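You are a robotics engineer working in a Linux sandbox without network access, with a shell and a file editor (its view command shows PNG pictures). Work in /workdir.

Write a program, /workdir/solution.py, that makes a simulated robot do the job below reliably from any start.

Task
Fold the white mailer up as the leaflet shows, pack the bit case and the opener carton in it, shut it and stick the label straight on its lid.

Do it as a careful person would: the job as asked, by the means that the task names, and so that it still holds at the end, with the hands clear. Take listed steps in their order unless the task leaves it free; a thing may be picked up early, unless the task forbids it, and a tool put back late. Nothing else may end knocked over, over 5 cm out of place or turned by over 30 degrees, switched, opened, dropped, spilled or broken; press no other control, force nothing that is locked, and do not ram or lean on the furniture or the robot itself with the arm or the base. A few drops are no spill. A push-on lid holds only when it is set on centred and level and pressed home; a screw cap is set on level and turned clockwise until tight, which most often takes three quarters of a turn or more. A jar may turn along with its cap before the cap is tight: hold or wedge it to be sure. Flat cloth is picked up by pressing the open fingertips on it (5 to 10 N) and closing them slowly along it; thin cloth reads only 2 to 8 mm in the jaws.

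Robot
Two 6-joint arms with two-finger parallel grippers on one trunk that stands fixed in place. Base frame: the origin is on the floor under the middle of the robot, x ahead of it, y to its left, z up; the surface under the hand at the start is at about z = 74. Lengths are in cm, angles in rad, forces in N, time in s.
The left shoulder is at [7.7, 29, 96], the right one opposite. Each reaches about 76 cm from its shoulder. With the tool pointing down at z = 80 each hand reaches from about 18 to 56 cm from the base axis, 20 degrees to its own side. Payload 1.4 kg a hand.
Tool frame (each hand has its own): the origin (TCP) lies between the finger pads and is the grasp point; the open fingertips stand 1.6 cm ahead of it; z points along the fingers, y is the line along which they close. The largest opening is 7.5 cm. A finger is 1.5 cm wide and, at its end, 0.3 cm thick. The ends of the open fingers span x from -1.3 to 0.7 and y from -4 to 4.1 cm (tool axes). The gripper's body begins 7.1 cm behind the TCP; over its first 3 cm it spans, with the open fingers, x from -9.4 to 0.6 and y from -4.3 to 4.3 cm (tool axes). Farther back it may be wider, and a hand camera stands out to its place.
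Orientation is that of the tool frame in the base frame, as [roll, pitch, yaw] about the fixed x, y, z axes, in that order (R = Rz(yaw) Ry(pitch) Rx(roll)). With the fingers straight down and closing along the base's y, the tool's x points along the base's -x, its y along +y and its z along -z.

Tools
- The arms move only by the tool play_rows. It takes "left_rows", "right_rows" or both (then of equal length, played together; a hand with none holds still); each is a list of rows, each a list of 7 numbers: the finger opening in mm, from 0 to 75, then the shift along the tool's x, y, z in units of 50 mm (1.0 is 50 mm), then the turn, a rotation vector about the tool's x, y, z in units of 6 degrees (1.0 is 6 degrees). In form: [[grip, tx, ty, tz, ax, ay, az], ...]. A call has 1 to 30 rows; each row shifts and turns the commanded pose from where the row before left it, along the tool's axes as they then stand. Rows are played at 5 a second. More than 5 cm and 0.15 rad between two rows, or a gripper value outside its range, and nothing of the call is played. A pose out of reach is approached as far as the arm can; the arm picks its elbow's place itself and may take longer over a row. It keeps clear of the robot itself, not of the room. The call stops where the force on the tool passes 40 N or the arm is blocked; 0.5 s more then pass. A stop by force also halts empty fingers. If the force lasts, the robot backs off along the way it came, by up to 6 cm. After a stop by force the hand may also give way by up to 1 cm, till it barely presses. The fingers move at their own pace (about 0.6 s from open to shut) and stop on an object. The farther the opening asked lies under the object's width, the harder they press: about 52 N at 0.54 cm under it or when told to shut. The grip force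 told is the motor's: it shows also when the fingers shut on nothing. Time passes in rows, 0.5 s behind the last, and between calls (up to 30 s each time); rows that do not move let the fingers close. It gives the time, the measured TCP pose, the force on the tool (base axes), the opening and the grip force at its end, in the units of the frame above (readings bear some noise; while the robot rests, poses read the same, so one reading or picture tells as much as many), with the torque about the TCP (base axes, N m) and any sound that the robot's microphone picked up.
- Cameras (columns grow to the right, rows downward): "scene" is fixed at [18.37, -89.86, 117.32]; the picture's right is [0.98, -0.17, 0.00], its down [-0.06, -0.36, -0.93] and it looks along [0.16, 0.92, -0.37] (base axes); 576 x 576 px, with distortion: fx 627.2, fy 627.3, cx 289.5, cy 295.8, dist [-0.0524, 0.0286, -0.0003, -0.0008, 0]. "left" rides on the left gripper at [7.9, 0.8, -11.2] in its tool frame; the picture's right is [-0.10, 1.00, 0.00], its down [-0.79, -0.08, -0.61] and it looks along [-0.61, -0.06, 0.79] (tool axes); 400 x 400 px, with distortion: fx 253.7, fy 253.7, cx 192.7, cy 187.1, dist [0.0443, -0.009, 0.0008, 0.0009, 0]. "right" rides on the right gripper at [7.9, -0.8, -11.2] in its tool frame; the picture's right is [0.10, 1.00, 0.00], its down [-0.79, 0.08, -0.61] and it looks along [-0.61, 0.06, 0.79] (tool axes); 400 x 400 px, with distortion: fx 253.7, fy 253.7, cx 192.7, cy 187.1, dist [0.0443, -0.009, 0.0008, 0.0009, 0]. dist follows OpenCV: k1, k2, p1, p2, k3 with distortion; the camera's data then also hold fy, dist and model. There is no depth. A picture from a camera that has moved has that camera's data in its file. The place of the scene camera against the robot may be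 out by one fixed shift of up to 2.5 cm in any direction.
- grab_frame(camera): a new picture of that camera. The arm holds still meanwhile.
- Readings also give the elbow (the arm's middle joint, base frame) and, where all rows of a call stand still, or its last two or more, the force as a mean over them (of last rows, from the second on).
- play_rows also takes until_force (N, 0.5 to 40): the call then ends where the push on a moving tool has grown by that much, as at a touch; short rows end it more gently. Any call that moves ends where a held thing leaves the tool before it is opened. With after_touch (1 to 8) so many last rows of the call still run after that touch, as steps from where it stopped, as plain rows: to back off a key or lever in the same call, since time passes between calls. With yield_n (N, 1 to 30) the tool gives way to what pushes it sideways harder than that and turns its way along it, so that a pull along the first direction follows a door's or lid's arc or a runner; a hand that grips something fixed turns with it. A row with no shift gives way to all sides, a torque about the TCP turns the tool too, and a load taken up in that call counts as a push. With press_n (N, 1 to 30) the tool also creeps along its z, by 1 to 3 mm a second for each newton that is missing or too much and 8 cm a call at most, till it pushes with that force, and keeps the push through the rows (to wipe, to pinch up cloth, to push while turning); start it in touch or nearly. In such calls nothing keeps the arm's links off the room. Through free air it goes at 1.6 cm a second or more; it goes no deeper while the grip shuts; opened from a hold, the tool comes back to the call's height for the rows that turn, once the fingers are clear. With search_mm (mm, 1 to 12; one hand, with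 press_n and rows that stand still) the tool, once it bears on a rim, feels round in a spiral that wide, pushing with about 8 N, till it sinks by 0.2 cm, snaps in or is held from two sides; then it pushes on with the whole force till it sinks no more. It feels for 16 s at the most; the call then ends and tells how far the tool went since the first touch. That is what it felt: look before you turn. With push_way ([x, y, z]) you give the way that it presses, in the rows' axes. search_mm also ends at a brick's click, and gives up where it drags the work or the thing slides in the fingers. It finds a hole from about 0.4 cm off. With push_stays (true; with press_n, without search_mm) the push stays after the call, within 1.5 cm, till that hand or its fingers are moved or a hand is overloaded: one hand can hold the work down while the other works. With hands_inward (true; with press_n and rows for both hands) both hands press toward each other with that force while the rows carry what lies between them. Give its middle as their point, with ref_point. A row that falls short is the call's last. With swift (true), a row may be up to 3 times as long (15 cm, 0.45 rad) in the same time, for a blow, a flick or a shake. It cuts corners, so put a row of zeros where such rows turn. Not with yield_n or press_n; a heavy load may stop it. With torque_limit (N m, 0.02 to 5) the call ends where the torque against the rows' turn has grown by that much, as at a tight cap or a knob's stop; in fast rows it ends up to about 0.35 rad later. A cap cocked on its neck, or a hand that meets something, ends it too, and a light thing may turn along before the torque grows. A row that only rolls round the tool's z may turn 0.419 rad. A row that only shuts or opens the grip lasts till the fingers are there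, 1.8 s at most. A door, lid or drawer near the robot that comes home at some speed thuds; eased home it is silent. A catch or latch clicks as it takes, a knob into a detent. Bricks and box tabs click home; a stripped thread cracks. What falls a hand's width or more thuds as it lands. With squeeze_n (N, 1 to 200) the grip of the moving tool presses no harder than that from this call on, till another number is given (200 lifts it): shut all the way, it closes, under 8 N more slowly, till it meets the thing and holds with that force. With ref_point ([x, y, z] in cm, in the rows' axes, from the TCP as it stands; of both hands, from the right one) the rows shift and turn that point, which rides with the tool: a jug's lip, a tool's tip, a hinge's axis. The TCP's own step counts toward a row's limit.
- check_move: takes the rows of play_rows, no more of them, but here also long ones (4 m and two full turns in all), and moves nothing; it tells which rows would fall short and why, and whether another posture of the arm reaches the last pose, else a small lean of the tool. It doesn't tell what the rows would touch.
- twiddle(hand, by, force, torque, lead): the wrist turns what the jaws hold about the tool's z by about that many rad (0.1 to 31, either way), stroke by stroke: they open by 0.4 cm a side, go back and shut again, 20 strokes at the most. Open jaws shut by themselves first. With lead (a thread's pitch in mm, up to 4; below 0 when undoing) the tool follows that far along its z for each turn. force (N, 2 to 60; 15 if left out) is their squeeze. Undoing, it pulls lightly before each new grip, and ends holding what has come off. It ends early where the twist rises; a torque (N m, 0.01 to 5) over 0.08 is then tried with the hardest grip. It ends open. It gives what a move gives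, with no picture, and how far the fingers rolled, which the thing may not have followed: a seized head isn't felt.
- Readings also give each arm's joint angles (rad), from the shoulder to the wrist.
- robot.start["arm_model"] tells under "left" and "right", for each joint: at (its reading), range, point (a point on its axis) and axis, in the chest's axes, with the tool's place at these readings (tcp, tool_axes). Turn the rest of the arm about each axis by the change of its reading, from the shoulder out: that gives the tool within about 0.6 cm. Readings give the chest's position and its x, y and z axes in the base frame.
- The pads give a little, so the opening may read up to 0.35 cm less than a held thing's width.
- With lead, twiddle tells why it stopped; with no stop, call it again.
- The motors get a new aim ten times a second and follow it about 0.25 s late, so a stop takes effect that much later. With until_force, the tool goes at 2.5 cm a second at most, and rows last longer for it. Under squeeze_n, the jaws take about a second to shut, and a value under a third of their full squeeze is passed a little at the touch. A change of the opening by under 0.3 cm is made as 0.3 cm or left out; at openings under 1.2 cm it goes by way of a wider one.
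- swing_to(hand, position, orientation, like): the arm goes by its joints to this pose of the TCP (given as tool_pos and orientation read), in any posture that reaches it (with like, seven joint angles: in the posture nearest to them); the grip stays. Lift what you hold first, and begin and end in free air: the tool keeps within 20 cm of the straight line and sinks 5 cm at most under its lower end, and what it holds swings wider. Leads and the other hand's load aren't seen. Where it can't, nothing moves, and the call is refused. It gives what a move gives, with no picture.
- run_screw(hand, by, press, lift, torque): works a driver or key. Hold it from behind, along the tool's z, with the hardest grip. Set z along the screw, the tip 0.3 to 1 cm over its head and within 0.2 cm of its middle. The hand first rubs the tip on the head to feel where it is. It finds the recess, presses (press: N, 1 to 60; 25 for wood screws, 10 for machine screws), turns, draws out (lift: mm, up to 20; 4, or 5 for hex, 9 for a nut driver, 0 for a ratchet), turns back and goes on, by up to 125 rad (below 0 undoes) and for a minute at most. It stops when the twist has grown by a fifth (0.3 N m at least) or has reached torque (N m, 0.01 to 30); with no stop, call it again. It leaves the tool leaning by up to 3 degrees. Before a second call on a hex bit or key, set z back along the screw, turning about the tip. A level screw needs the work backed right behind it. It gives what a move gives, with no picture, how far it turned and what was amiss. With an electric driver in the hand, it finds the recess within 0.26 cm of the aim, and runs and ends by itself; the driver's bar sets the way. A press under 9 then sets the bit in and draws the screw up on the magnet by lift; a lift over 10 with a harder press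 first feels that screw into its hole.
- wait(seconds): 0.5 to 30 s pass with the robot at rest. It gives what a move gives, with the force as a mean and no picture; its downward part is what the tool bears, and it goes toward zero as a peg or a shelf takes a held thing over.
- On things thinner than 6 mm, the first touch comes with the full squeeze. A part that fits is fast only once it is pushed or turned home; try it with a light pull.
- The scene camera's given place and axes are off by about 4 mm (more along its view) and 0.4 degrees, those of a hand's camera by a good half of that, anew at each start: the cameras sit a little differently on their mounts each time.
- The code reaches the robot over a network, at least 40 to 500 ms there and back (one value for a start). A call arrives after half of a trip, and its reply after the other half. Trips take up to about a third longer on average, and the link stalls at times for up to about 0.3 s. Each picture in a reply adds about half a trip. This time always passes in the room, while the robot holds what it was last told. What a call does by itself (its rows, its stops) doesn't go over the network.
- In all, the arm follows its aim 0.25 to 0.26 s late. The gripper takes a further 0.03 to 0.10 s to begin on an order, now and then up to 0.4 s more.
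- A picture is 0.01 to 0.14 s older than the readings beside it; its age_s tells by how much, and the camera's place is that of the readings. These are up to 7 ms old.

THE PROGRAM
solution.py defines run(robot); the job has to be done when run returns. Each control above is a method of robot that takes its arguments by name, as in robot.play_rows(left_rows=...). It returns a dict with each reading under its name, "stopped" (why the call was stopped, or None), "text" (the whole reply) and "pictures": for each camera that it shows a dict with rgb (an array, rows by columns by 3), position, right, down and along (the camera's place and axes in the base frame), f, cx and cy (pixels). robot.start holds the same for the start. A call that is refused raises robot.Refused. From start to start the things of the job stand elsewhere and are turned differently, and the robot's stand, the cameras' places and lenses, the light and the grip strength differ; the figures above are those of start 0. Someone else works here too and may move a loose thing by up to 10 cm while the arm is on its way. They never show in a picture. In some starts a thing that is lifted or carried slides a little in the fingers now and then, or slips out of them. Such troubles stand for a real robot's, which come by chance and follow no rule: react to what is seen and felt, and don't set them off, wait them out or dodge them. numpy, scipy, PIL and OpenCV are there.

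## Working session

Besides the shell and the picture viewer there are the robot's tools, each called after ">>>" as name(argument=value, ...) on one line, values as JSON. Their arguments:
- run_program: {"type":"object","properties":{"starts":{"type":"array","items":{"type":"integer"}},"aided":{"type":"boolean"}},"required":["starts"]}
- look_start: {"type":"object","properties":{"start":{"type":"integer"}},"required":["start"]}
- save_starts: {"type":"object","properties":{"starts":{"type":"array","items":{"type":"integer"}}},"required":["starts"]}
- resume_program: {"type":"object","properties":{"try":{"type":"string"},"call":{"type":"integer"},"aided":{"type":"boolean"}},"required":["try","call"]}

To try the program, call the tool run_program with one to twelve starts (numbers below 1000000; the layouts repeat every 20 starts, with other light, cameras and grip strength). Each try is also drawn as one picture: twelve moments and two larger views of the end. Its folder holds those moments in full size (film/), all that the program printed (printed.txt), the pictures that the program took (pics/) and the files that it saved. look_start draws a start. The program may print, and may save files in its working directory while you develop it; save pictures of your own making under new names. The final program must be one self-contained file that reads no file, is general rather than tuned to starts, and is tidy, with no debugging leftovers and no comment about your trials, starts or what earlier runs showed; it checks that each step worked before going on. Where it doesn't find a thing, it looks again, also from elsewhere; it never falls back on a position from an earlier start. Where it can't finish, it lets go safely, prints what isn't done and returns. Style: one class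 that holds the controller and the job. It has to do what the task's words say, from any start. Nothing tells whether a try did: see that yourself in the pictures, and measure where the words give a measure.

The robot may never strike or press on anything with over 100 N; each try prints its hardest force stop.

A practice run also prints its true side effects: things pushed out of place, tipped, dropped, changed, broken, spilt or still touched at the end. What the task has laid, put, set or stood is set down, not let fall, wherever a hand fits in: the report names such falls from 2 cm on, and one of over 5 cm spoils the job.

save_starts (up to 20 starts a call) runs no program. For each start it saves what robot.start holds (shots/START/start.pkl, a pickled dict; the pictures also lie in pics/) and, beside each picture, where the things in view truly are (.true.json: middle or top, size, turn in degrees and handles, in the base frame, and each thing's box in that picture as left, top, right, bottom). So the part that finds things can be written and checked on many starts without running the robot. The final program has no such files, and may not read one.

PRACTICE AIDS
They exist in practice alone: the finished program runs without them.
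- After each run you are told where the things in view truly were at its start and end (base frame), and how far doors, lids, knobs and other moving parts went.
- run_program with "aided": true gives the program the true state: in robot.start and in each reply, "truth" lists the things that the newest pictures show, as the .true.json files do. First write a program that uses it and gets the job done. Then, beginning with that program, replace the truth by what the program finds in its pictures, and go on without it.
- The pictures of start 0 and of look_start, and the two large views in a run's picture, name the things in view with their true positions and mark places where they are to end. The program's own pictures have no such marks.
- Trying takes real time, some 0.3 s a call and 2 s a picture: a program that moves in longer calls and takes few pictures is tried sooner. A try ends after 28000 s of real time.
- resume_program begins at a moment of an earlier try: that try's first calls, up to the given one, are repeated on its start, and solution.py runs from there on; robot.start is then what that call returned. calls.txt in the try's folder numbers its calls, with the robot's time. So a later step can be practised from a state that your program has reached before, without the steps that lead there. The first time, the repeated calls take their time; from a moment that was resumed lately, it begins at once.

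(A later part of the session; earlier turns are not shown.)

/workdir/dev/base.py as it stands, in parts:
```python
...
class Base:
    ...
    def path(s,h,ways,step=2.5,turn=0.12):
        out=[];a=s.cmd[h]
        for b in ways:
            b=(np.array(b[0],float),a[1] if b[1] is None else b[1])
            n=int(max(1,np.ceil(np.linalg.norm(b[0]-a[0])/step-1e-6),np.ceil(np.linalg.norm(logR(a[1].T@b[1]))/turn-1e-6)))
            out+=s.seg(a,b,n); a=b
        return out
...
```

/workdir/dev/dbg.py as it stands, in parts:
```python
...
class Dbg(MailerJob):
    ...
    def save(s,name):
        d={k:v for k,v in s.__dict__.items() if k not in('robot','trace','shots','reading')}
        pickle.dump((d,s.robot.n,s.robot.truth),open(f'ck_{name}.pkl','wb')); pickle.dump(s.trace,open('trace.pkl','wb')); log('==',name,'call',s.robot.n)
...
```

```bash
cd /workdir && cat src/3_control.py
```

```text
# ---------------------------------------------------------------- the job

# Left-hand poses (point, yaw, pitch, roll) from which the flat blank is seen; the right hand mirrors them.
WIDE_STATIONS = [((11, 12, 13), 10, 10, 0), ((-4, 20, 16), 5, 0, -55), ((-4, 15, 17), -40, 40, 5),
                 ((4, 24, 15), -50, 55, 0), ((12, 16, 13), -105, 0, 10)]
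CLOSE_STATIONS = [((0, 12, 7), -100, 25, -20), ((14, 17, 10), -105, -10, 0), ((12, 9, 10), -110, 40, 5),
                  ((-8, 21, 20), -60, 40, 20), ((7, 10, 6), -30, 50, 15), ((6, 15, 9), 20, 65, -5),
                  ((7, 7, 10), 25, 45, -60), ((-10, 7, 11), 5, -10, -45)]
LOOKOUT = ((-1, 21, 15), -70, 25, 0)
OTHER_LOOKOUTS = ((-3, 20, 21), -55, 5, 0), ((2, 27, 19), -70, 20, 0)
PARKED = ((-3, 36, 18), -60, 30, 0)

# Where the mailer is put for the walls and the left side, for the right side, for the tuck flap and for the rest.
FIRST_PLACE, SECOND_PLACE, TUCK_PLACE, LAST_PLACE = vec(39, 3, 8), vec(38, 16.5, 0), vec(37, 3, 0), vec(39, 9, 7)

# Grip force for what is packed, in the order of packing, and where along the label the fingertips take it.
ITEMS = {'bit case': 20, 'opener carton': 10}
LABEL_GRIP = -2.5

# Outer wall, wall top, inner wall, front ear and back ear of a side whose tabs are in their slots.
LOCKED_SIDE = (90, 79, 100, 89, 89)

WING_DOUBTS = {'left wing': (2, 15, 30)}
WINGS_DOUBTS = {'lid': range(-30, 46, 15), 'left wing': (10, 40, 65, 95), 'right wing': (10, 40, 65, 95)}
LID_DOUBTS = {'lid': range(10, 95, 12), 'tuck': (45, 60, 88)}


def side_doubts(hand):
    return {f'{hand} outer': (0, 16, 33, 50, 90), f'{hand} top': (0, 15, 38, 81), f'{hand} inner': (0, 30, 70, 98)}


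class MailerJob:
    def __init__(self, robot):
        self.robot = robot
        self.reading = robot.start
        self.errors = {LEFT: np.zeros(24), RIGHT: np.zeros(24), 'scene': np.zeros(6)}
        self.sightings, self.blank_frames = [], []
        self.wood_hues = {camera: [] for camera in self.errors}
        self.box, self.flat_place, self.table_front = ORIGIN.copy(), None, 21
        self.folds = dict.fromkeys(PANELS, 0.0)
        self.items = {}
        self.carried = self.label_hold = None
        self.clicks = self.carton_offset = 0
        self.grips = {hand: 10 * self.opening(hand) for hand in HANDS}
        self.commanded, self.aims = {}, {}
        for hand in HANDS:
            self.rest(hand)

    # ------------------------------------------------------------ controller

    @staticmethod
    def expect(condition, complaint):
        if not condition:
            raise RuntimeError(complaint)

    def opening(self, hand):
        return self.reading[f'{hand}_opening']

    def read_pose(self, hand):
        return (vec(*self.reading[f'{hand}_tool_pos']),
                Rotation.from_euler('xyz', self.reading[f'{hand}_orientation']).as_matrix())

    def corrected(self, hand, tcp, axes):
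        q = inverse(hand, tcp, axes)[0]
        return true_pose(hand, q, gravity_torques(hand, q), self.errors[hand])

    def tip(self, hand, frame=None):
        """The way at which the hand is, in the given frame or the box frame."""
        frame = self.box if frame is None else frame
        tcp, axes = self.corrected(hand, *self.read_pose(hand))
        return to_frame(frame, tcp + axes @ TIP), rot_z(-frame[2]) @ axes

    def aim(self, hand, frame=None):
        """The way to which the hand was last sent, without its force."""
        frame = self.box if frame is None else frame
        return to_frame(frame, self.aims[hand][0]), rot_z(-frame[2]) @ self.aims[hand][1]

    def rest(self, hand):
        """Take the place where the hand is as the start of its next move."""
        self.commanded[hand] = self.read_pose(hand)
        self.aims[hand] = way_to_base(ORIGIN, self.tip(hand, ORIGIN))

    def command_for(self, hand, tip, axes, force):
        """The pose to ask for so that the soft, misreading arm stands at the tip pose and exerts the force."""
        goal = tip - axes @ TIP
        tcp, turn = goal, axes
        for _ in range(3):
            got = self.corrected(hand, tcp, turn)
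            tcp, turn = tcp + goal - got[0], axes @ got[1].T @ turn
        if not force.any():
            return tcp, turn
        q = inverse(hand, tcp, turn)[0]
        _, _, points, directions = forward(hand, q)
        torques = np.cross(directions, tcp + turn @ TIP - points) @ force / 100
        return forward(hand, q + torques / JOINT_STIFFNESS)[:2]

    def slack(self, hand, ways, frame):
        """How much room (rad) the joints have at these ways; less near the trunk or far aside, where a wall may be."""
        poses = [self.command_for(hand, *way_to_base(frame, way)) for way in ways]
        aside = max(abs(tcp - axes @ WRIST_TO_TCP)[1] for tcp, axes in poses)
        return min(0.25, *(min(inverse(hand, *pose)[1], trunk_gap(*pose) / 12) for pose in poses)) - max(aside - 41, 0) / 100

    def rows_to(self, poses):
        """Rows for each hand that lead from its commanded pose to the given one."""
        gaps = np.array([gap(self.commanded[hand], pose) for hand, pose in poses.items()])
        count = int((gaps / (4.9, 0.147)).max()) + 1
        rows = {hand: [] for hand in poses}
        for hand, pose in poses.items():
            first = last = self.commanded[hand]
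            for i in range(count):
                now = blend(first, pose, (i + 1) / count)
                shift, turn = (now[0] - last[0]) @ last[1], rotation_vector(last[1].T @ now[1])
                rows[hand].append(np.r_[self.grips[hand], shift / 5, np.degrees(turn) / 6].tolist())
                last = now
            self.commanded[hand] = pose
        return rows

    def play(self, path, **options):
        """Play a list of {hand: pose}. Returns why it stopped early, or None; a stop relaxes both arms."""
        parts = [self.rows_to(poses) for poses in path]
        rows = {hand: [row for part in parts for row in part[hand]] for hand in path[0]}
        for first in range(0, max(map(len, rows.values())), 30):
            self.reading = self.robot.play_rows(
                **{f'{hand}_rows': rows[hand][first:first + 30] for hand in rows}, **options)
            self.clicks += str(self.reading.get('heard')).count('click')
            stop = self.reading['stopped'] or ('out of reach' if 'out of reach' in self.reading['text'] else None)
            if self.reading['stopped']:
                self.commanded = {hand: self.read_pose(hand) for hand in HANDS}
            if stop:
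                for hand in rows:
                    self.rest(hand)
                return str(stop)
        return None

    def move(self, routes, grip=None, step=2.5, free=False, frame=None, loaded=False, **options):
        """Take the hands through their ways together; a shorter route waits at its end.

        After a move through free air, part of the lag that is left is made up in the next move.
        A loaded move ends where the held thing leaves the hand.
        """
        frame = self.box if frame is None else frame
        path = []
        for leg in range(max(map(len, routes.values()))):
            goals = {hand: way_to_base(frame, ways[min(leg, len(ways) - 1)]) for hand, ways in routes.items()}
            count = 1
            for hand, goal in goals.items():
                distance, turn = gap(self.aims[hand], goal)
                load = np.linalg.norm(goal[2] - self.aims[hand][2])
                count = max(count, *np.ceil([distance / step, (turn + 0.012 * load) / 0.12, load / 5]).astype(int))
            path += [{hand: self.command_for(hand, *blend(self.aims[hand], goal, (i + 1) / count))
                      for hand, goal in goals.items()} for i in range(count)]
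            self.aims.update(goals)
        if grip is not None:
            self.grips.update(dict.fromkeys(routes, float(np.clip(grip, 0, 75))))
        stop = self.play(path, **options)
        while stop and ('held thing' in stop or (free and stop == 'out of reach')):
            if loaded:
                return self.wait(0.5)
            behind = [sum(gap(self.commanded[hand], poses[hand])[0] for hand in routes) for poses in path]
            path = path[np.argmin(behind) + 1:]
            stop = path and self.play(path, **options)
        self.expect(not stop, f'a move was stopped ({stop})')
        self.aims.update(goals)
        if free:
            for hand in routes:
                poses = self.commanded[hand], self.read_pose(hand)
                self.commanded[hand] = blend(*poses, 0.6 / max(gap(*poses)[0], 1))

    def go(self, hand, *ways, **options):
        self.move({hand: ways}, **options)

    def both(self, route, **options):
        self.move({hand: route(hand) for hand in HANDS}, **options)

    def swing(self, hand, way, frame=None):
        """Ways from the hand's aim to the given way that are straight in joint space and do not dip."""
        frame = self.box if frame is None else frame
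        ends = self.aims[hand], way_to_base(frame, way)
        q = [inverse(hand, end[0] - end[1] @ TIP, end[1])[0] for end in ends]
        ways = []
        for part in (0.25, 0.5, 0.75):
            tcp, axes = forward(hand, q[0] + part * (q[1] - q[0]))[:2]
            tip = tcp + axes @ TIP
            tip[2] = max(tip[2], min(ends[0][0][2], ends[1][0][2]))
            ways.append((to_frame(frame, tip), rot_z(-frame[2]) @ axes))
        return ways + [way]

    def fly(self, hand, *ways, frame=None, **options):
        """A free move to the first way by the joints, and on through the others."""
        self.go(hand, *self.swing(hand, ways[0], frame), *ways[1:], frame=frame, **{'step': 4, 'free': True, **options})

    def set_grip(self, grip, *hands, **options):
        self.grips.update(dict.fromkeys(hands, float(np.clip(grip, 0, 75))))
        self.play([{hand: self.commanded[hand] for hand in hands}], **options)

    def holds(self, hand, least=0.12, most=0.45):
        return self.grips[hand] == 0 and least <= self.opening(hand) <= most

    def pinch(self, hand, what, least=0.12, most=0.45, **options):
        self.set_grip(0, hand, **options)
        self.expect(self.holds(hand, least, most), f'the {hand} hand missed {what}')

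    def press(self, hand, ways, force, **options):
        """Come down on the last of the ways, feel the height there and bear on it."""
        *approach, way = ways
        self.go(hand, *approach, shifted(way, z=1.5), free=True, **options)
        self.go(hand, shifted(way, z=-0.4), step=0.7)
        felt = shifted(way, z=self.tip(hand)[0][2] - way[0][2])
        self.go(hand, pushing(felt, force))
        missing = force - self.reading[f'{hand}_contact_force'][2]
        if missing > 6:
            self.go(hand, pushing(felt, force + min(missing, 12) - 3))

    def back_out(self, hand):
        """Open a pinch, draw the fingers back in their own plane and raise them over the walls."""
        point, axes = self.tip(hand)

        def way_out(turn):
            back = point - 7 * axes @ rot_y(turn)[:, 2]
            return [(np.maximum(back, (-np.inf, -np.inf, z)), axes) for z in (point[2], 15)]

        self.go(hand, (point, axes))
        if 0.1 < self.opening(hand) < 5:
            self.set_grip(10 * self.opening(hand) + 25, hand, squeeze_n=200)
        if point[2] < 15 or abs(point[1]) < 15:
            routes = map(way_out, (0, 25, -25, 50, -50))
            self.go(hand, *max(routes, key=lambda ways: min(self.slack(hand, ways, self.box), 0.02)), free=True)

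    def wait(self, seconds):
        self.reading = self.robot.wait(seconds=seconds)

    # ------------------------------------------------------------ seeing

    def develop(self, camera, picture):
        """The shot for a picture taken at the present readings."""
        left, _, right = np.linalg.svd(np.c_[picture['right'], picture['down'], picture['along']])
        mount = {'camera': camera, 'eye': vec(*picture['position']), 'axes': left @ right}
        if camera in HANDS:
            tcp, axes = self.read_pose(camera)
            q = inverse(camera, tcp, axes)[0]
            mount.update(eye=(mount['eye'] - tcp) @ axes, axes=axes.T @ mount['axes'],
                         joints=q, torques=gravity_torques(camera, q))
        shot = {'fy': picture['f'], 'dist': np.zeros(5), **picture, 'mount': mount, 'table front': self.table_front}
        shot['eye'], shot['axes'] = camera_pose(mount, self.errors[camera])
        hue, shot['green'], shot['light'] = shades(picture['rgb'])
        hues, wood = self.wood_hues[camera], wood_hue(shot, hue)
        if wood is not None and len(hues) < 9:
            hues.append(wood)
        shot['hue'] = hue - (np.median(hues) if hues else -0.4)
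        table = (np.abs(shot['hue']) < 0.12) & (shot['light'] > np.log(35))
        for shade, usual in (('green', -0.2), ('light', np.log(110))):
            shot[shade] -= np.median(shot[shade][table]) if table.sum() > 500 else usual
        return shot

    def shoot(self, camera):
        return self.develop(camera, self.robot.grab_frame(camera=camera)['pictures'][camera])

    def withdraw(self, *hands, to=LOOKOUT):
        """Open the hands and take them to where their cameras overlook the mailer, short of a wall on the left."""
        def route(hand):
            way = sided(hand, *to)
            return self.swing(hand, shifted(way, y=min(0, 31 - to_base(self.box, way[0])[1])))

        self.move({hand: route(hand) for hand in hands}, grip=75, step=4, free=True)

    def shoot_past_fingers(self, camera):
        """A shot in which the camera's own fingers are blacked out."""
        shot = self.shoot(camera)
        if camera in HANDS:
            tips = TIP + np.outer((-0.5, 0.5), self.opening(camera) * EY)
            first, last = np.sort(project({**shot, **shot['mount']}, tips)[:, 0]).astype(int)
            shot['light'][262:] = shot['light'][140:, :first + 8] = shot['light'][140:, last - 8:] = -5
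        return shot

    def look(self, doubts=None):
        """Bring the box frame and the folds up to date; if the view is poor, the idle hands look from elsewhere."""
        idle = [hand for hand in HANDS if self.grips[hand] == 75]
        for station in (None, *OTHER_LOOKOUTS):
            if station and idle:
                self.withdraw(*idle, to=station)
            prior = dict(self.folds, x=self.box[0], y=self.box[1], yaw=self.box[2])
            shots = [self.shoot_past_fingers(camera) for camera in self.errors]
            state = fit_mailer(shots, prior, doubts or {})
            if state:
                self.box, self.folds = frame_of(state), {name: state[name] for name in PANELS}
                self.carton_offset = carton_offset(shots, self.box)
                return
        self.expect(False, 'the mailer is not seen clearly')

    def look_flat(self):
        """Find the flat blank again near where it was."""
        self.withdraw(*HANDS)
        shots = [self.shoot(camera) for camera in self.errors]
        frame, area = match_blank(shots, self.box, 16, 24)
        if area > 800:
            self.box = frame
        else:
            self.find_blank()
            shots = [self.shoot(camera) for camera in self.errors]
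        state = flat_state(self.box)
        self.box = frame_of(fit_edges(shots, state, state, {'x': 2, 'y': 2, 'yaw': 4}, (0.15, 0.005), (8, 5, 3, 2))[0])

    def find_blank(self):
        """Search the whole table for the flat blank, if need be from several places."""
        for stand in (None, ((26, 22, 22), -25, 5, 0), ((30, 34, 18), -60, 20, 0), ((34, 12, 24), 0, -5, 0)):
            if stand:
                self.both(lambda hand: self.swing(hand, sided(hand, *stand), ORIGIN),
                          grip=75, step=4, free=True, frame=ORIGIN)
            shots = [self.shoot(camera) for camera in self.errors]
            frame, area = match_blank(shots, vec(35, -5, 0), 28, 60)
            if area > 800:
                self.box = frame
                return
        self.expect(False, 'the flat mailer was not found')

    def survey(self, stations):
        """Look at the flat blank from the stations and calibrate arms and cameras on it."""
        index = len(self.blank_frames)
        frame = vec(np.clip(self.box[0], 32, 36), np.clip(self.box[1], -8, 8), 0)
        shots = []
        for number, station in enumerate(stations):
            self.both(lambda hand: self.swing(hand, sided(hand, *station), frame),
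                      grip=75, step=4, free=True, frame=frame)
            shots += [self.shoot(camera) for camera in (self.errors if number == 1 else HANDS)]
        errors, frames = self.errors, self.blank_frames + [self.box]
        for _ in range(2):
            sightings = []
            for shot in shots:
                shot['eye'], shot['axes'] = camera_pose(shot['mount'], errors[shot['mount']['camera']])
                seen = locate_camera(shot, frames[-1])
                if seen:
                    sightings.append((shot['mount'], index, seen))
            errors, frames, misfits = calibrate(self.sightings + sightings, errors, frames)
        for hand in HANDS:
            good = sum(mount['camera'] == hand and misfit < 7
                       for (mount, *_), misfit in zip(sightings, misfits[len(self.sightings):]))
            self.expect(good >= 0.7 * len(stations), 'the pictures of the flat mailer do not agree')
        self.sightings += sightings
        self.errors, self.blank_frames, self.box = errors, list(frames), frames[-1].copy()
        for hand in HANDS:
            self.aims[hand] = way_to_base(ORIGIN, self.tip(hand, ORIGIN))

    def overlook(self, hand, point, distance):
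        """The way, in the base frame, from which the hand's camera best looks down on the point."""
        def way(yaw, pitch):
            axes = tool(yaw, pitch)
            return point - axes @ (3.5 - 0.3 * distance, 0, distance), axes

        def merit(choice):
            return self.slack(hand, [way(*choice)], ORIGIN) - abs(choice[1] + 15) / 400 - abs(choice[0]) / 3000

        return way(*max(itertools.product(range(-60, 61, 20), range(-15, 46, 10)), key=merit))

    def find(self, hand, name, near=None):
        """Look for a thing on the hand's side of the table, and again from close above till it is seen whole."""
        height = LABEL_HEIGHT if name == 'label' else 0
        places = [vec(x, SIDE[hand] * y, height) for x, y in ((42, 34), (34, 24), (52, 26), (48, 44), (32, 42))]
        for place in ([] if near is None else [vec(*near[:2], height)]) + places:
            distance = 12 if near is not None and (place[:2] == near[:2]).all() else 22 - height
            for aside in (0, 0, 0, -4, 4):
                self.fly(hand, self.overlook(hand, place + (0, aside, 0), distance), grip=75, frame=ORIGIN)
                seen = spot(self.shoot_past_fingers(hand) if height else self.shoot(hand), name, height)
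                if not seen or seen[1] > 9 or SIDE[hand] * seen[0][1] < 0:
                    break
                if seen[1] < 1 and np.linalg.norm(seen[0][:2] - place[:2]) < 4 and distance == 12:
                    return seen[0]
                place, distance = vec(*seen[0][:2], height), 12
        self.expect(False, f'the {name} was not found')
```

View /workdir/runs/128_start85/film.png

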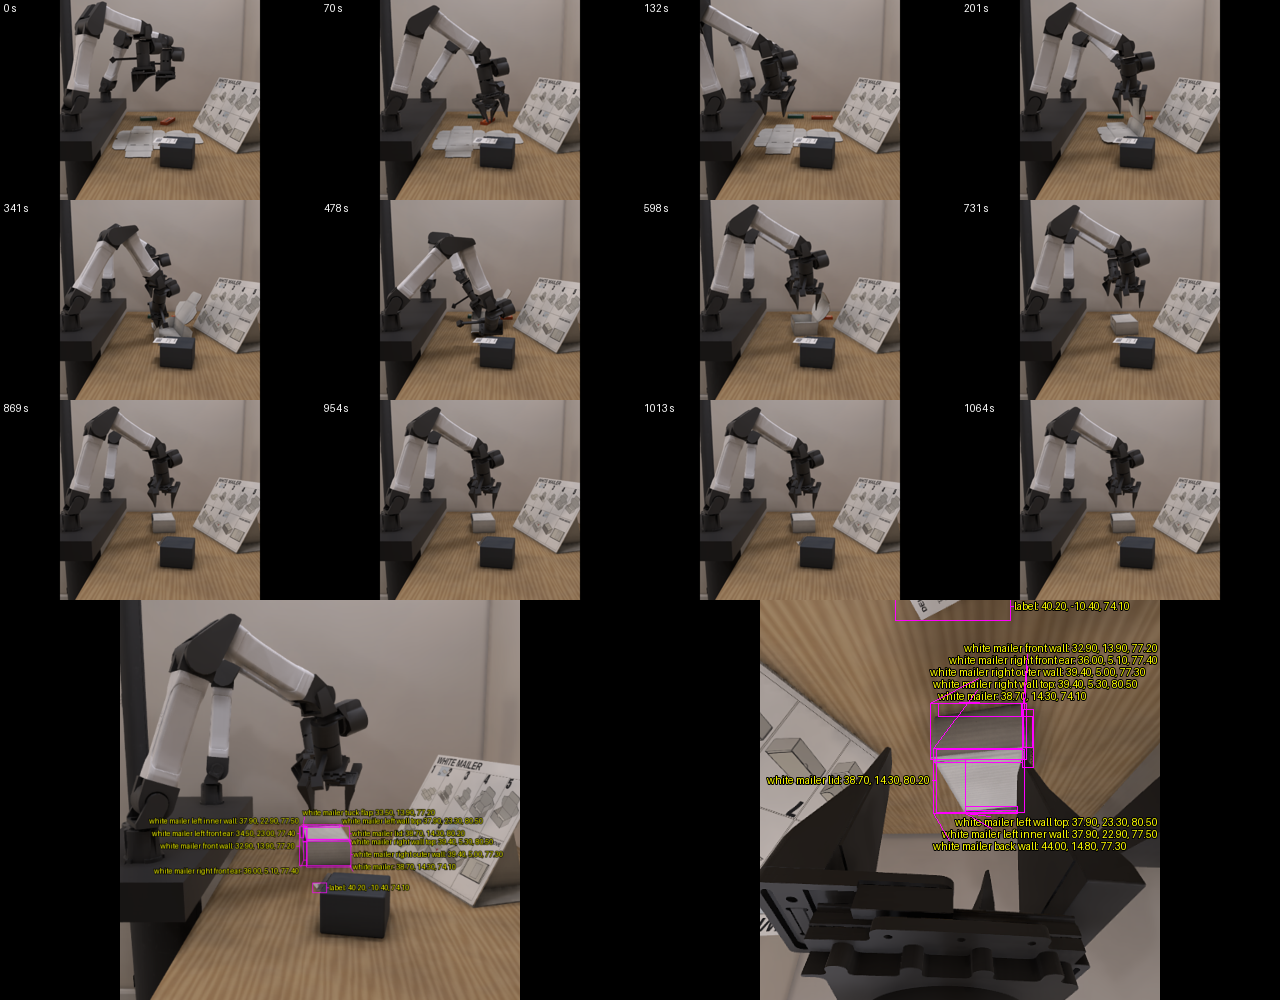

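```bash
cd /workdir && for s in 33 53 66 77 80 81 82 84 86 87 97; do echo "# $s"; W=200 ./lg.sh 128 $s label | grep -E "lay_label|HOLD|LABEL"; done; grep -n -A14 "def label_way\|def label_axes\|def lid_touch" src/*.py | cut -c1-170; grep -n "LABEL_" src/1_geometry.py src/2_vision.py
```

```text
# 33
HOLD [-2.5  0  20 ] [-2.5  0  19.1] pictures 1 true skew 18.0 [38.8, -6.2, 84.1] 23 [36.9 -8.4 11.3]
462 LOOK lay_label:1834 [38.7 9.7 11.4] w0.07 168/209 ERR [0.1 0.2 -0.1] lid-5 Lwing-8 Rwing-5
463 [846] lay_label:1835 R[-1 -1.6 14.1] e[0 0.1 -0.3] F[0 -2 0] o0.03 
464 [850] lay_label:1837 R[-2.3 -2 7.5] e[0.1 -0.2 0.3] F[0 -1 1] o0.03 
465 [853] lay_label:1838 L[2.7 -1.9 9.2] e[-0.1 -0.1 0.3] F[-3 1 1] o0.0 
466 [856] lay_label:1839 L[3.1 -1.9 6.8] e[0.3 -0.2 -0.1] F[-1 -1 9] o0.0 | box[-0.2 -0.2  0.1]
467 [857] lay_label:1841 R[-2.2 -2.1 8 ] e[0.2 -0.4 0.4] F[2 1 -3] o1.23 
468 [858] lay_label:1843 R[-3.2 -2.2 7.9] F[3 1 -3] o1.23  !! out of reach right hand out of reach, approached as far as the arm can: row 3 (row 3: joint 6 at its end (1 is at the shoulder); short by 
469 [860] lay_label:1843 R[-3.6 -1.9 8 ] F[-1 -1 1] o1.23  !! out of reach right hand out of reach, approached as far as the arm can: row 2 (row 2: joint 6 at its end (1 is at the shoulder); short by 
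470 [861] lay_label:1843 R[-3.7 -2.1 7.9] F[2 2 -3] o1.23  !! out of reach right hand out of reach, approached as far as the arm can: row 1 (row 1: joint 6 at its end (1 is at the shoulder); short by 
471 [862] lay_label:1843 R[-3.9 -1.9 7.9] F[2 2 -1] o1.23  !! out of reach right hand out of reach, approached as far as the arm can: row 1 (row 1: joint 6 at its end (1 is at the shoulder); short by 
472 [863] lay_label:1843 R[-4.2 -1.9 8.1] F[2 1 -3] o1.23  !! out of reach right hand out of reach, approached as far as the arm can: row 1 (row 1: joint 6 at its end (1 is at the shoulder); short by 
473 [864] lay_label:1843 R[-4.4 -2 8.1] F[1 1 -1] o1.23  !! out of reach right hand out of reach, approached as far as the arm can: row 1 (row 1: joint 6 at its end (1 is at the shoulder); short by 1.
474 [865] lay_label:1844 R[-4.7 -1.9 9.2] F[0 1 -2] o1.23  !! out of reach right hand out of reach, approached as far as the arm can: row 1 (row 1: joint 6 at its end (1 is at the shoulder); short by 
475 [866] lay_label:1844 R[-4.8 -2 10.1] F[2 1 -3] o1.23  !! out of reach right hand out of reach, approached as far as the arm can: row 1 (row 1: joint 6 at its end (1 is at the shoulder); short by 1
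LABEL [ 0.5 -1.7  6.4] 0.0 3
# 53
HOLD [-2.5  0  20 ] [-2.6  0  18.4] pictures 1 true skew 18.0 [39.1, -6.8, 84.2] 23 [37.2 -8.7 11.2]
451 LOOK lay_label:1834 [38.1 10.2 10.8] w0.08 187/232 ERR [0.1 0.2 -0.2] lid-4 Lwing-9 Rwing-4
452 [705] lay_label:1835 R[-1.2 -1.9 14.5] e[0.2 -0.1 0 ] F[-1 0 -2] o0.02 
453 [709] lay_label:1837 R[-2.3 -1.8 7.3] e[0.2 0 0.2] F[1 0 2] o0.02 
454 [712] lay_label:1838 L[2.7 -1.8 9.1] e[-0.1 -0.1 0.2] F[-1 1 1] o0.0 
455 [714] lay_label:1839 L[3.1 -1.9 6.8] e[0.3 -0.1 0 ] F[-2 1 8] o0.0 
456 [715] lay_label:1841 R[-2.1 -1.9 7.8] e[0.4 -0.1 0.2] F[2 2 -4] o1.22 
457 [716] lay_label:1843 R[-3 -2 7.9] F[1 0 -3] o1.22  !! out of reach right hand out of reach, approached as far as the arm can: row 3 (row 3: joint 6 at its end (1 is at the shoulder); short by 0.6 
458 [717] lay_label:1843 R[-3.7 -1.9 7.8] F[2 1 -2] o1.22  !! out of reach right hand out of reach, approached as far as the arm can: row 3 (row 3: joint 6 at its end (1 is at the shoulder); short by 
459 [718] lay_label:1843 R[-3.7 -1.9 8 ] F[1 0 -4] o1.22  !! out of reach right hand out of reach, approached as far as the arm can: row 1 (row 1: joint 6 at its end (1 is at the shoulder); short by 0
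460 [719] lay_label:1843 R[-3.9 -1.8 8.1] F[1 1 -1] o1.22  !! out of reach right hand out of reach, approached as far as the arm can: row 1 (row 1: joint 6 at its end (1 is at the shoulder); short by 
461 [720] lay_label:1843 R[-4.2 -1.9 8 ] F[3 2 -3] o1.22  !! out of reach right hand out of reach, approached as far as the arm can: row 1 (row 1: joint 6 at its end (1 is at the shoulder); short by 0
462 [721] lay_label:1843 R[-4.7 -2 7.9] F[3 1 -3] o1.22  !! out of reach right hand out of reach, approached as far as the arm can: row 1 (row 1: joint 6 at its end (1 is at the shoulder); short by 0.
463 [722] lay_label:1844 R[-4.8 -1.9 9.3] F[2 1 -3] o1.22  !! out of reach right hand out of reach, approached as far as the arm can: row 1 (row 1: joint 6 at its end (1 is at the shoulder); short by 
464 [722] lay_label:1844 R[-4.9 -2 10.1] F[1 1 -2] o1.22  !! out of reach right hand out of reach, approached as far as the arm can: row 1 (row 1: joint 6 at its end (1 is at the shoulder); short by 1
LABEL [ 0.6 -1.6  6.4] -0.3 3
# 66
HOLD [-2.5  0  45 ] [-2.5  0  44.1] pictures 1 true skew 41.6 [39.1, -7.7, 84.2] 22 [37  -8.6 11 ]
430 LOOK lay_label:1834 [38.9 10.4 11.2] w0.06 182/231 ERR [0 0 0.4] lid-5 Lwing-8
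431 [875] lay_label:1835 R[-1.6 -1.7 14.7] e[0 0 0.3] F[-2 -2 0] o0.02 
432 [879] lay_label:1837 R[-2.3 -1.6 8 ] e[0.2 0.1 0.9] F[-3 -3 7] o0.02 
433 [882] lay_label:1838 L[2.7 -1.7 9 ] e[-0.1 0 0.1] F[0 0 2] o0.0 
434 [885] lay_label:1839 L[2.9 -1.8 6.8] e[0.1 0 -0.1] F[0 0 8] o0.0 
435 [886] lay_label:1841 R[-1.9 -1.7 8.7] e[0.4 0.1 1 ] F[1 1 -1] o1.2 
436 [888] lay_label:1843 R[-5.5 -1.8 8 ] e[-0.1 -0.1 -0.3] F[0 -1 -2] o1.22 
437 [890] lay_label:1844 R[-5.4 -1.6 11.7] e[0 0.2 0.1] F[2 1 -4] o1.22 
LABEL [-0.1 -1.7  6.4] 0.0 3
# 77
HOLD [-2.5  0  55 ] [-2.5  0  55 ] pictures 1 true skew 52.8 [39.2, -8.4, 84.5] 21 [36.9 -8.6 11.2]
485 LOOK lay_label:1834 [39.4 8.3 9.5] w0.08 207/299 ERR [-0.1 -0.1 0.2] lid-5 Lwing-4 Rwing-9
486 [874] lay_label:1835 R[-1.2 -1.8 14.6] e[-0.2 0 0.2] F[-3 -2 3] o0.03 
487 [879] lay_label:1837 R[-2.2 -1.5 8.8] e[0.3 0.3 1.7] F[-2 -3 10] o0.03 | box[0.2 0.2 0.5]
488 [882] lay_label:1838 L[2.7 -1.6 8.9] e[-0.1 0.1 0.1] F[-3 2 2] o0.0 
489 [884] lay_label:1839 L[2.9 -1.6 6.8] e[0.1 0.2 -0.1] F[-3 1 6] o0.0 
490 [886] lay_label:1841 R[-1.8 -1.5 9.4] e[0.6 0.2 1.7] F[2 0 5] o1.18 
491 [888] lay_label:1843 R[-4.6 -1.9 9 ] e[0.7 -0.1 0.7] F[4 -1 1] o1.18 
492 [889] lay_label:1844 R[-5.7 -1.8 11 ] e[-0.3 0 -0.6] F[1 1 -4] o1.22 
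LABEL [-0.8 -1.7  6.4] 1.2 3
# 80
HOLD [-2.5  0  25 ] [-2.5  0  25 ] pictures 1 true skew 25.4 [38.9, -7.4, 84.3] 23 [37  -8.8 11.2]
441 LOOK lay_label:1834 [38.8 11.3 15.4] w0.05 183/208 ERR [0 0.1 0 ] lid-4 Lwing-10
442 [690] lay_label:1835 R[-1 -1.7 14.2] e[0 0 -0.3] F[-2 -1 -1] o0.03 
443 [694] lay_label:1837 R[-2.4 -1.5 7.4] e[0 0.2 0.2] F[1 -1 3] o0.03 
444 [697] lay_label:1838 L[2.5 -1.5 8.9] e[-0.3 0.2 0 ] F[-3 3 0] o0.0 
445 [699] lay_label:1839 L[2.9 -1.7 6.9] e[0.1 0 0 ] F[0 1 8] o0.0 
446 [700] lay_label:1841 R[-2.2 -1.6 7.8] e[0.1 0.1 0.1] F[1 1 -2] o1.22 
447 [702] lay_label:1843 R[-5.5 -1.8 8.2] e[-0.1 0 -0.1] F[2 1 -4] o1.22 
448 [704] lay_label:1844 R[-5.4 -1.7 12 ] e[0 0.1 0.3] F[1 1 -3] o1.22 
LABEL [-0.1 -1.6  6.4] -1.6 3
# 81
HOLD [-2.5  0  35 ] [-2.5  0  35 ] pictures 1 true skew 34.7 [39.4, -7.5, 84.1] 22 [37.1 -8.5 11 ]
477 LOOK lay_label:1834 [38.4 10.4 9.8] w0.10 172/219 ERR [0.1 0.1 -0.1] Lwing-9 Rwing-5
478 [731] lay_label:1835 R[-1 -1.7 14.5] e[0 0.1 0.1] F[3 0 -3] o0.03 | box[-0.1 -0.1  0.1]
479 [736] lay_label:1837 R[-2.5 -1.8 7.2] e[0 -0.1 0.1] F[2 -1 2] o0.03 
480 [738] lay_label:1838 L[2.4 -1.7 8.9] e[-0.4 0.1 0 ] F[-5 3 2] o0.0 
481 [740] lay_label:1839 L[3.2 -1.8 6.9] e[0.4 -0.1 0 ] F[4 1 8] o0.0 
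482 [742] lay_label:1841 R[-2.3 -1.8 7.6] e[0.1 -0.1 0 ] F[2 0 -3] o1.23 
483 [744] lay_label:1843 R[-5.4 -1.8 8 ] e[0 0 -0.2] F[2 1 -3] o1.23 
484 [744] lay_label:1844 R[-5.4 -1.8 11.8] e[0 0 0.2] F[1 0 -4] o1.23 
LABEL [ 0.2 -1.9  6.4] -1.8 3
# 82
HOLD [-2.5  0  10 ] [-2.4  0  10 ] pictures 1 true skew 9.8 [37.8, -7.0, 84.5] 22 [36.8 -8.4 11.2]
505 LOOK lay_label:1834 [37.9 10.3 16 ] w0.06 217/249 ERR [0 -0.1 -0.1] Lwing-10 Rwing-5
506 [846] lay_label:1835 R[-1.5 -1.8 14.5] e[0.3 0 0 ] F[1 -1 -3] o0.03 
507 [850] lay_label:1837 R[-2.3 -1.8 7.2] e[0.1 0 0.1] F[0 0 3] o0.03 
508 [853] lay_label:1838 L[2.5 -1.7 9.3] e[-0.3 0 0.4] F[-2 1 1] o0.0 
509 [855] lay_label:1839 L[2.9 -2 6.9] e[0.1 -0.3 0 ] F[1 0 7] o0.0 
510 [857] lay_label:1841 R[-2.2 -1.8 7.6] e[0.2 0 0 ] F[-1 0 -3] o1.22 
511 [859] lay_label:1843 R[-5.3 -1.6 8.1] e[0 0.1 -0.2] F[2 0 -3] o1.22 
512 [860] lay_label:1844 R[-5.4 -1.8 11.8] e[-0.1 -0.1 0.1] F[2 -1 -2] o1.22 
LABEL [-0.2 -2   6.4] -0.8 3
# 84
HOLD [-2.5  0  25 ] [-2.5  0  23.9] pictures 1 true skew 22.2 [38.6, -7.5, 84.5] 22 [37.1 -8.5 11.3]
442 LOOK lay_label:1834 [38.9 10.6 11.4] w0.06 233/281 ERR [0 0 0] Lwing-8 Rwing-4
443 [683] lay_label:1835 R[-2 -1.7 14.5] e[-0.1 0 0.1] F[-1 -1 -2] o0.03 | box[ 0  0 0]
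444 [687] lay_label:1837 R[-2.4 -1.8 7.1] e[0.1 -0.1 0 ] F[-1 -1 4] o0.03 
445 [690] lay_label:1838 L[2.7 -1.7 9 ] e[-0.1 0 0.2] F[-4 3 2] o0.0 
446 [692] lay_label:1839 L[2.9 -1.7 6.8] e[0.1 0 -0.1] F[1 1 6] o0.0 
447 [693] lay_label:1841 R[-2.2 -1.9 7.6] e[0.2 -0.1 0 ] F[1 0 -3] o1.22 
448 [695] lay_label:1843 R[-5.3 -1.8 7.9] e[0.1 -0.1 -0.3] F[2 1 -4] o1.22 
449 [696] lay_label:1844 R[-5.4 -1.7 11.8] e[0 0 0.2] F[1 1 -3] o1.22 
LABEL [-0.1 -2.1  6.4] -1.0 3
# 86
HOLD [-2.5  0  45 ] [-2.5  0  44 ] pictures 1 true skew 41.8 [39.1, -7.6, 84.2] 22 [36.9 -8.6 11 ]
469 LOOK lay_label:1834 [40.2 8.9 6.9] w0.06 195/257 ERR [0 0.1 0 ] Lwing-7 Rwing-7
470 [744] lay_label:1835 R[-1.6 -1.7 14.6] e[0 0.1 0.2] F[0 0 2] o0.03 
471 [748] lay_label:1837 R[-2.3 -1.5 8.1] e[0.2 0.3 0.9] F[-2 -2 6] o0.03 
472 [751] lay_label:1838 L[2.4 -1.7 8.9] e[-0.4 0 0.1] F[-3 2 2] o0.0 
473 [753] lay_label:1839 L[3 -1.8 6.7] e[0.2 0 -0.1] F[-1 -1 5] o0.0 
474 [754] lay_label:1841 R[-2 -1.5 8.7] e[0.4 0.3 1.1] F[1 0 -1] o1.19 
475 [756] lay_label:1843 R[-5.4 -1.7 8.2] e[0 0.1 -0.1] F[1 0 -4] o1.22 
476 [757] lay_label:1844 R[-5.5 -1.7 11.8] e[-0.1 0 0.1] F[2 0 -4] o1.22 
LABEL [-0.1 -1.4  6.4] 0.1 3
# 87
HOLD [-2.5  0  25 ] [-2.5  0  26.7] pictures 1 true skew 24.5 [39.1, -7.1, 84.6] 22 [37.2 -8.6 11.4]
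463 LOOK lay_label:1834 [38.4 10.4 12.9] w0.07 194/246 ERR [-0.1 0.2 0.5] lid-4 Lwing-8
464 [924] lay_label:1835 R[-1.3 -1.8 14.7] e[0 0 0.2] F[0 -1 -3] o0.01 
465 [928] lay_label:1837 R[-2.5 -1.6 7 ] e[-0.1 0.1 -0.1] F[-1 -2 3] o0.01 
466 [931] lay_label:1838 L[2.1 -1.6 9.1] e[-0.7 0.1 0.3] F[-3 3 1] o0.0 
467 [933] lay_label:1839 L[3 -1.9 6.8] e[0.2 -0.2 -0.1] F[-4 2 9] o0.0 
468 [935] lay_label:1841 R[-2.3 -1.6 7.6] e[0.1 0.1 0 ] F[1 0 -3] o1.22 
469 [937] lay_label:1843 R[-5.6 -1.7 8 ] e[-0.2 0.1 -0.3] F[2 1 -3] o1.22 
470 [938] lay_label:1844 R[-5.4 -1.9 11.8] e[0 -0.1 0.1] F[1 2 -4] o1.22 
LABEL [-0.3 -1.4  6.4] -0.7 3
# 97
HOLD [-2.5  0  40 ] [-2.5  0  40 ] pictures 1 true skew 38.1 [39.0, -8.0, 84.6] 22 [37.2 -8.6 11.2]
459 LOOK lay_label:1834 [39 10.4 10.7] w0.08 235/298 ERR [0.1 0.2 -0.4] lid-5 Lwing-6
460 [678] lay_label:1835 R[-1.6 -1.8 14.1] e[-0.2 0 -0.3] F[-2 -1 -1] o0.04 | box[-0.1 -0.2  0.4]
461 [682] lay_label:1837 R[-2.3 -1.6 7.5] e[0.1 0.1 0.4] F[-2 -3 5] o0.04 
462 [685] lay_label:1838 L[2.8 -1.8 9.1] e[0 0 0.2] F[-4 1 1] o0.0 
463 [686] lay_label:1839 L[2.9 -1.8 6.8] e[0.1 -0.1 -0.1] F[0 -1 7] o0.0 
464 [687] lay_label:1841 R[-2 -1.6 8.2] e[0.4 0.1 0.5] F[1 1 -3] o1.22 
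465 [689] lay_label:1843 R[-5.3 -1.8 7.9] e[0.1 0 -0.3] F[1 0 -4] o1.22 
466 [690] lay_label:1844 R[-5.3 -1.7 11.9] e[0.1 0.1 0.3] F[2 2 -4] o1.22 
LABEL [-0.4 -1.7  6.4] -1.0 3
src/1_geometry.py:364:def lid_touch(hand, x, y=0, z=0, force=0):
src/1_geometry.py-365-    """The fingertips on the shut lid, this far from the middle of the label's place."""
src/1_geometry.py-366-    return pushing((LABEL_PLACE + (x, y, z + 0.4), tool(-90 * SIDE[hand], 46)), force)
src/1_geometry.py-367-
src/1_geometry.py-368-
src/1_geometry.py:369:def label_axes(droop, skew):
src/1_geometry.py-370-    """Fingers along +X, closing up and down, then turned by skew and pointed down by droop."""
src/1_geometry.py-371-    return rot_y(droop) @ rot_z(skew) @ np.array([EY, EZ, EX]).T
src/1_geometry.py-372-
src/1_geometry.py-373-
src/1_geometry.py:374:def label_way(droop, hold, height):
src/1_geometry.py-375-    """The way, this high over the lid, that puts the label's far end in its place; hold is the grip's frame on it."""
src/1_geometry.py-376-    end = SIZES['label'][0] / 2
src/1_geometry.py-377-    x = end - np.sqrt((end - hold[0]) ** 2 - min(height, (end - hold[0]) * sin(droop)) ** 2)
src/1_geometry.py-378-    return LABEL_PLACE + (x, hold[1], height), label_axes(droop, hold[2])
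src/1_geometry.py-379-
src/1_geometry.py-380-
src/1_geometry.py:175:LABEL_HEIGHT = 7.5
src/1_geometry.py:176:LABEL_PLACE = vec(0, -1.75, LID_TOP)
src/1_geometry.py:366:    return pushing((LABEL_PLACE + (x, y, z + 0.4), tool(-90 * SIDE[hand], 46)), force)
src/1_geometry.py:378:    return LABEL_PLACE + (x, hold[1], height), label_axes(droop, hold[2])
```

```bash
cd /workdir/runs/128_start85 && python3 - <<'E'
from PIL import Image
import glob,os
fs=sorted(glob.glob('pics/*.png'))
sel=[f for f in fs if 452<=int(os.path.basename(f)[:3])<=505]
print(sel)
ims=[Image.open(f).convert('RGB').resize((400,400)) for f in sel[:15]]
W=Image.new('RGB',(2000,1200))
for i,im in enumerate(ims): W.paste(im,((i%5)*400,(i//5)*400))
W.save('/workdir/tmp/v.png')
E
sed -n '432,452p' calls.txt | cut -c1-200; ls /workdir/dev /workdir/tmp | head -150
```

```text
['pics/459_left.png', 'pics/460_right.png', 'pics/461_scene.png', 'pics/463_right.png', 'pics/465_right.png', 'pics/470_right.png', 'pics/473_left.png', 'pics/475_left.png', 'pics/477_left.png', 'pics/478_right.png', 'pics/479_scene.png', 'pics/498_left.png', 'pics/499_right.png', 'pics/500_scene.png', 'pics/502_left.png', 'pics/504_scene.png']
432 749.9 s grab_frame
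433 753.2 s play_rows
434 756.5 s play_rows
435 756.7 s grab_frame
436 758.4 s play_rows
437 758.7 s grab_frame
438 761.9 s play_rows
439 762.1 s grab_frame
440 762.5 s grab_frame
441 762.8 s grab_frame
442 765.6 s play_rows
443 770.2 s play_rows
444 773.2 s play_rows
445 775.1 s play_rows
446 776.6 s play_rows
447 778.9 s play_rows
448 780.1 s play_rows
449 785.7 s play_rows
450 788.1 s play_rows
451 789.5 s play_rows
452 790.8 s play_rows
/workdir/dev:
__pycache__
ana.py
base.py
bm.py
cal1.py
cal2.py
cal3.py
cal4.py
cal5.py
cal6.py
chk.py
dbg.py
dp.py
dry.py
e1.py
e2.py
e3.py
ed.py
edge.py
endg.py
ev.py
ex2.py
exp.py
exp_seat.py
flat.py
geo.py
hm.py
job.py
kin.py
lay.py
lk.py
nl.py
pipe.py
plan.py
probe_body.py
show.py
snaps.py
st.py
t1.py
t2.py
t3.py
tmpl.py
vis.py

/workdir/tmp:
a.png
a124.txt
a126.txt
alllook.py
b.png
body.py
c1.py
c2.py
c3.py
c4.py
cal.pkl
cart.py
cen.py
co.py
co2.py
col.py
col2.py
design.pkl
design.py
design2.py
design3.py
eas.py
edge0.py
edges.png
f20.png
f20.py
f56.png
h1.py
h2.py
hold.py
hold2.py
hold_view.png
it.py
it2.py
items.pkl
k.py
lay.pkl
lb.png
lb.py
lb2.py
lidscan.py
log.txt
lookstat.py
mask.py
mk_items.py
mk_sight.py
models.pkl
ms.pkl
ms.py
ms10.py
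ms2.py
ms3.py
ms4.py
ms5.py
ms6.py
ms7.py
ms8.py
ms9.py
mv.png
mv.py
note
o1.txt
o2.txt
ov.png
ov.py
p1.py
q.py
r1.py
r2.py
r3.py
r4.py
r5.py
redo_look.py
rl1.txt
rl2.txt
s1.py
s1.txt
s2.txt
sc.pkl
sc0.png
sc1.png
sc2.png
sc3.png
scan.py
scan2.py
sd.png
sd.py
sd2.py
seat.py
sight.pkl
sight2.pkl
sight3.pkl
st_D.pkl
st_D2.pkl
st_E.pkl
st_E3.pkl
st_P2.pkl
st_T.pkl
st_T2.pkl
st_T3.pkl
st_back.pkl
st_back2.pkl
st_both.pkl
st_click.pkl
```

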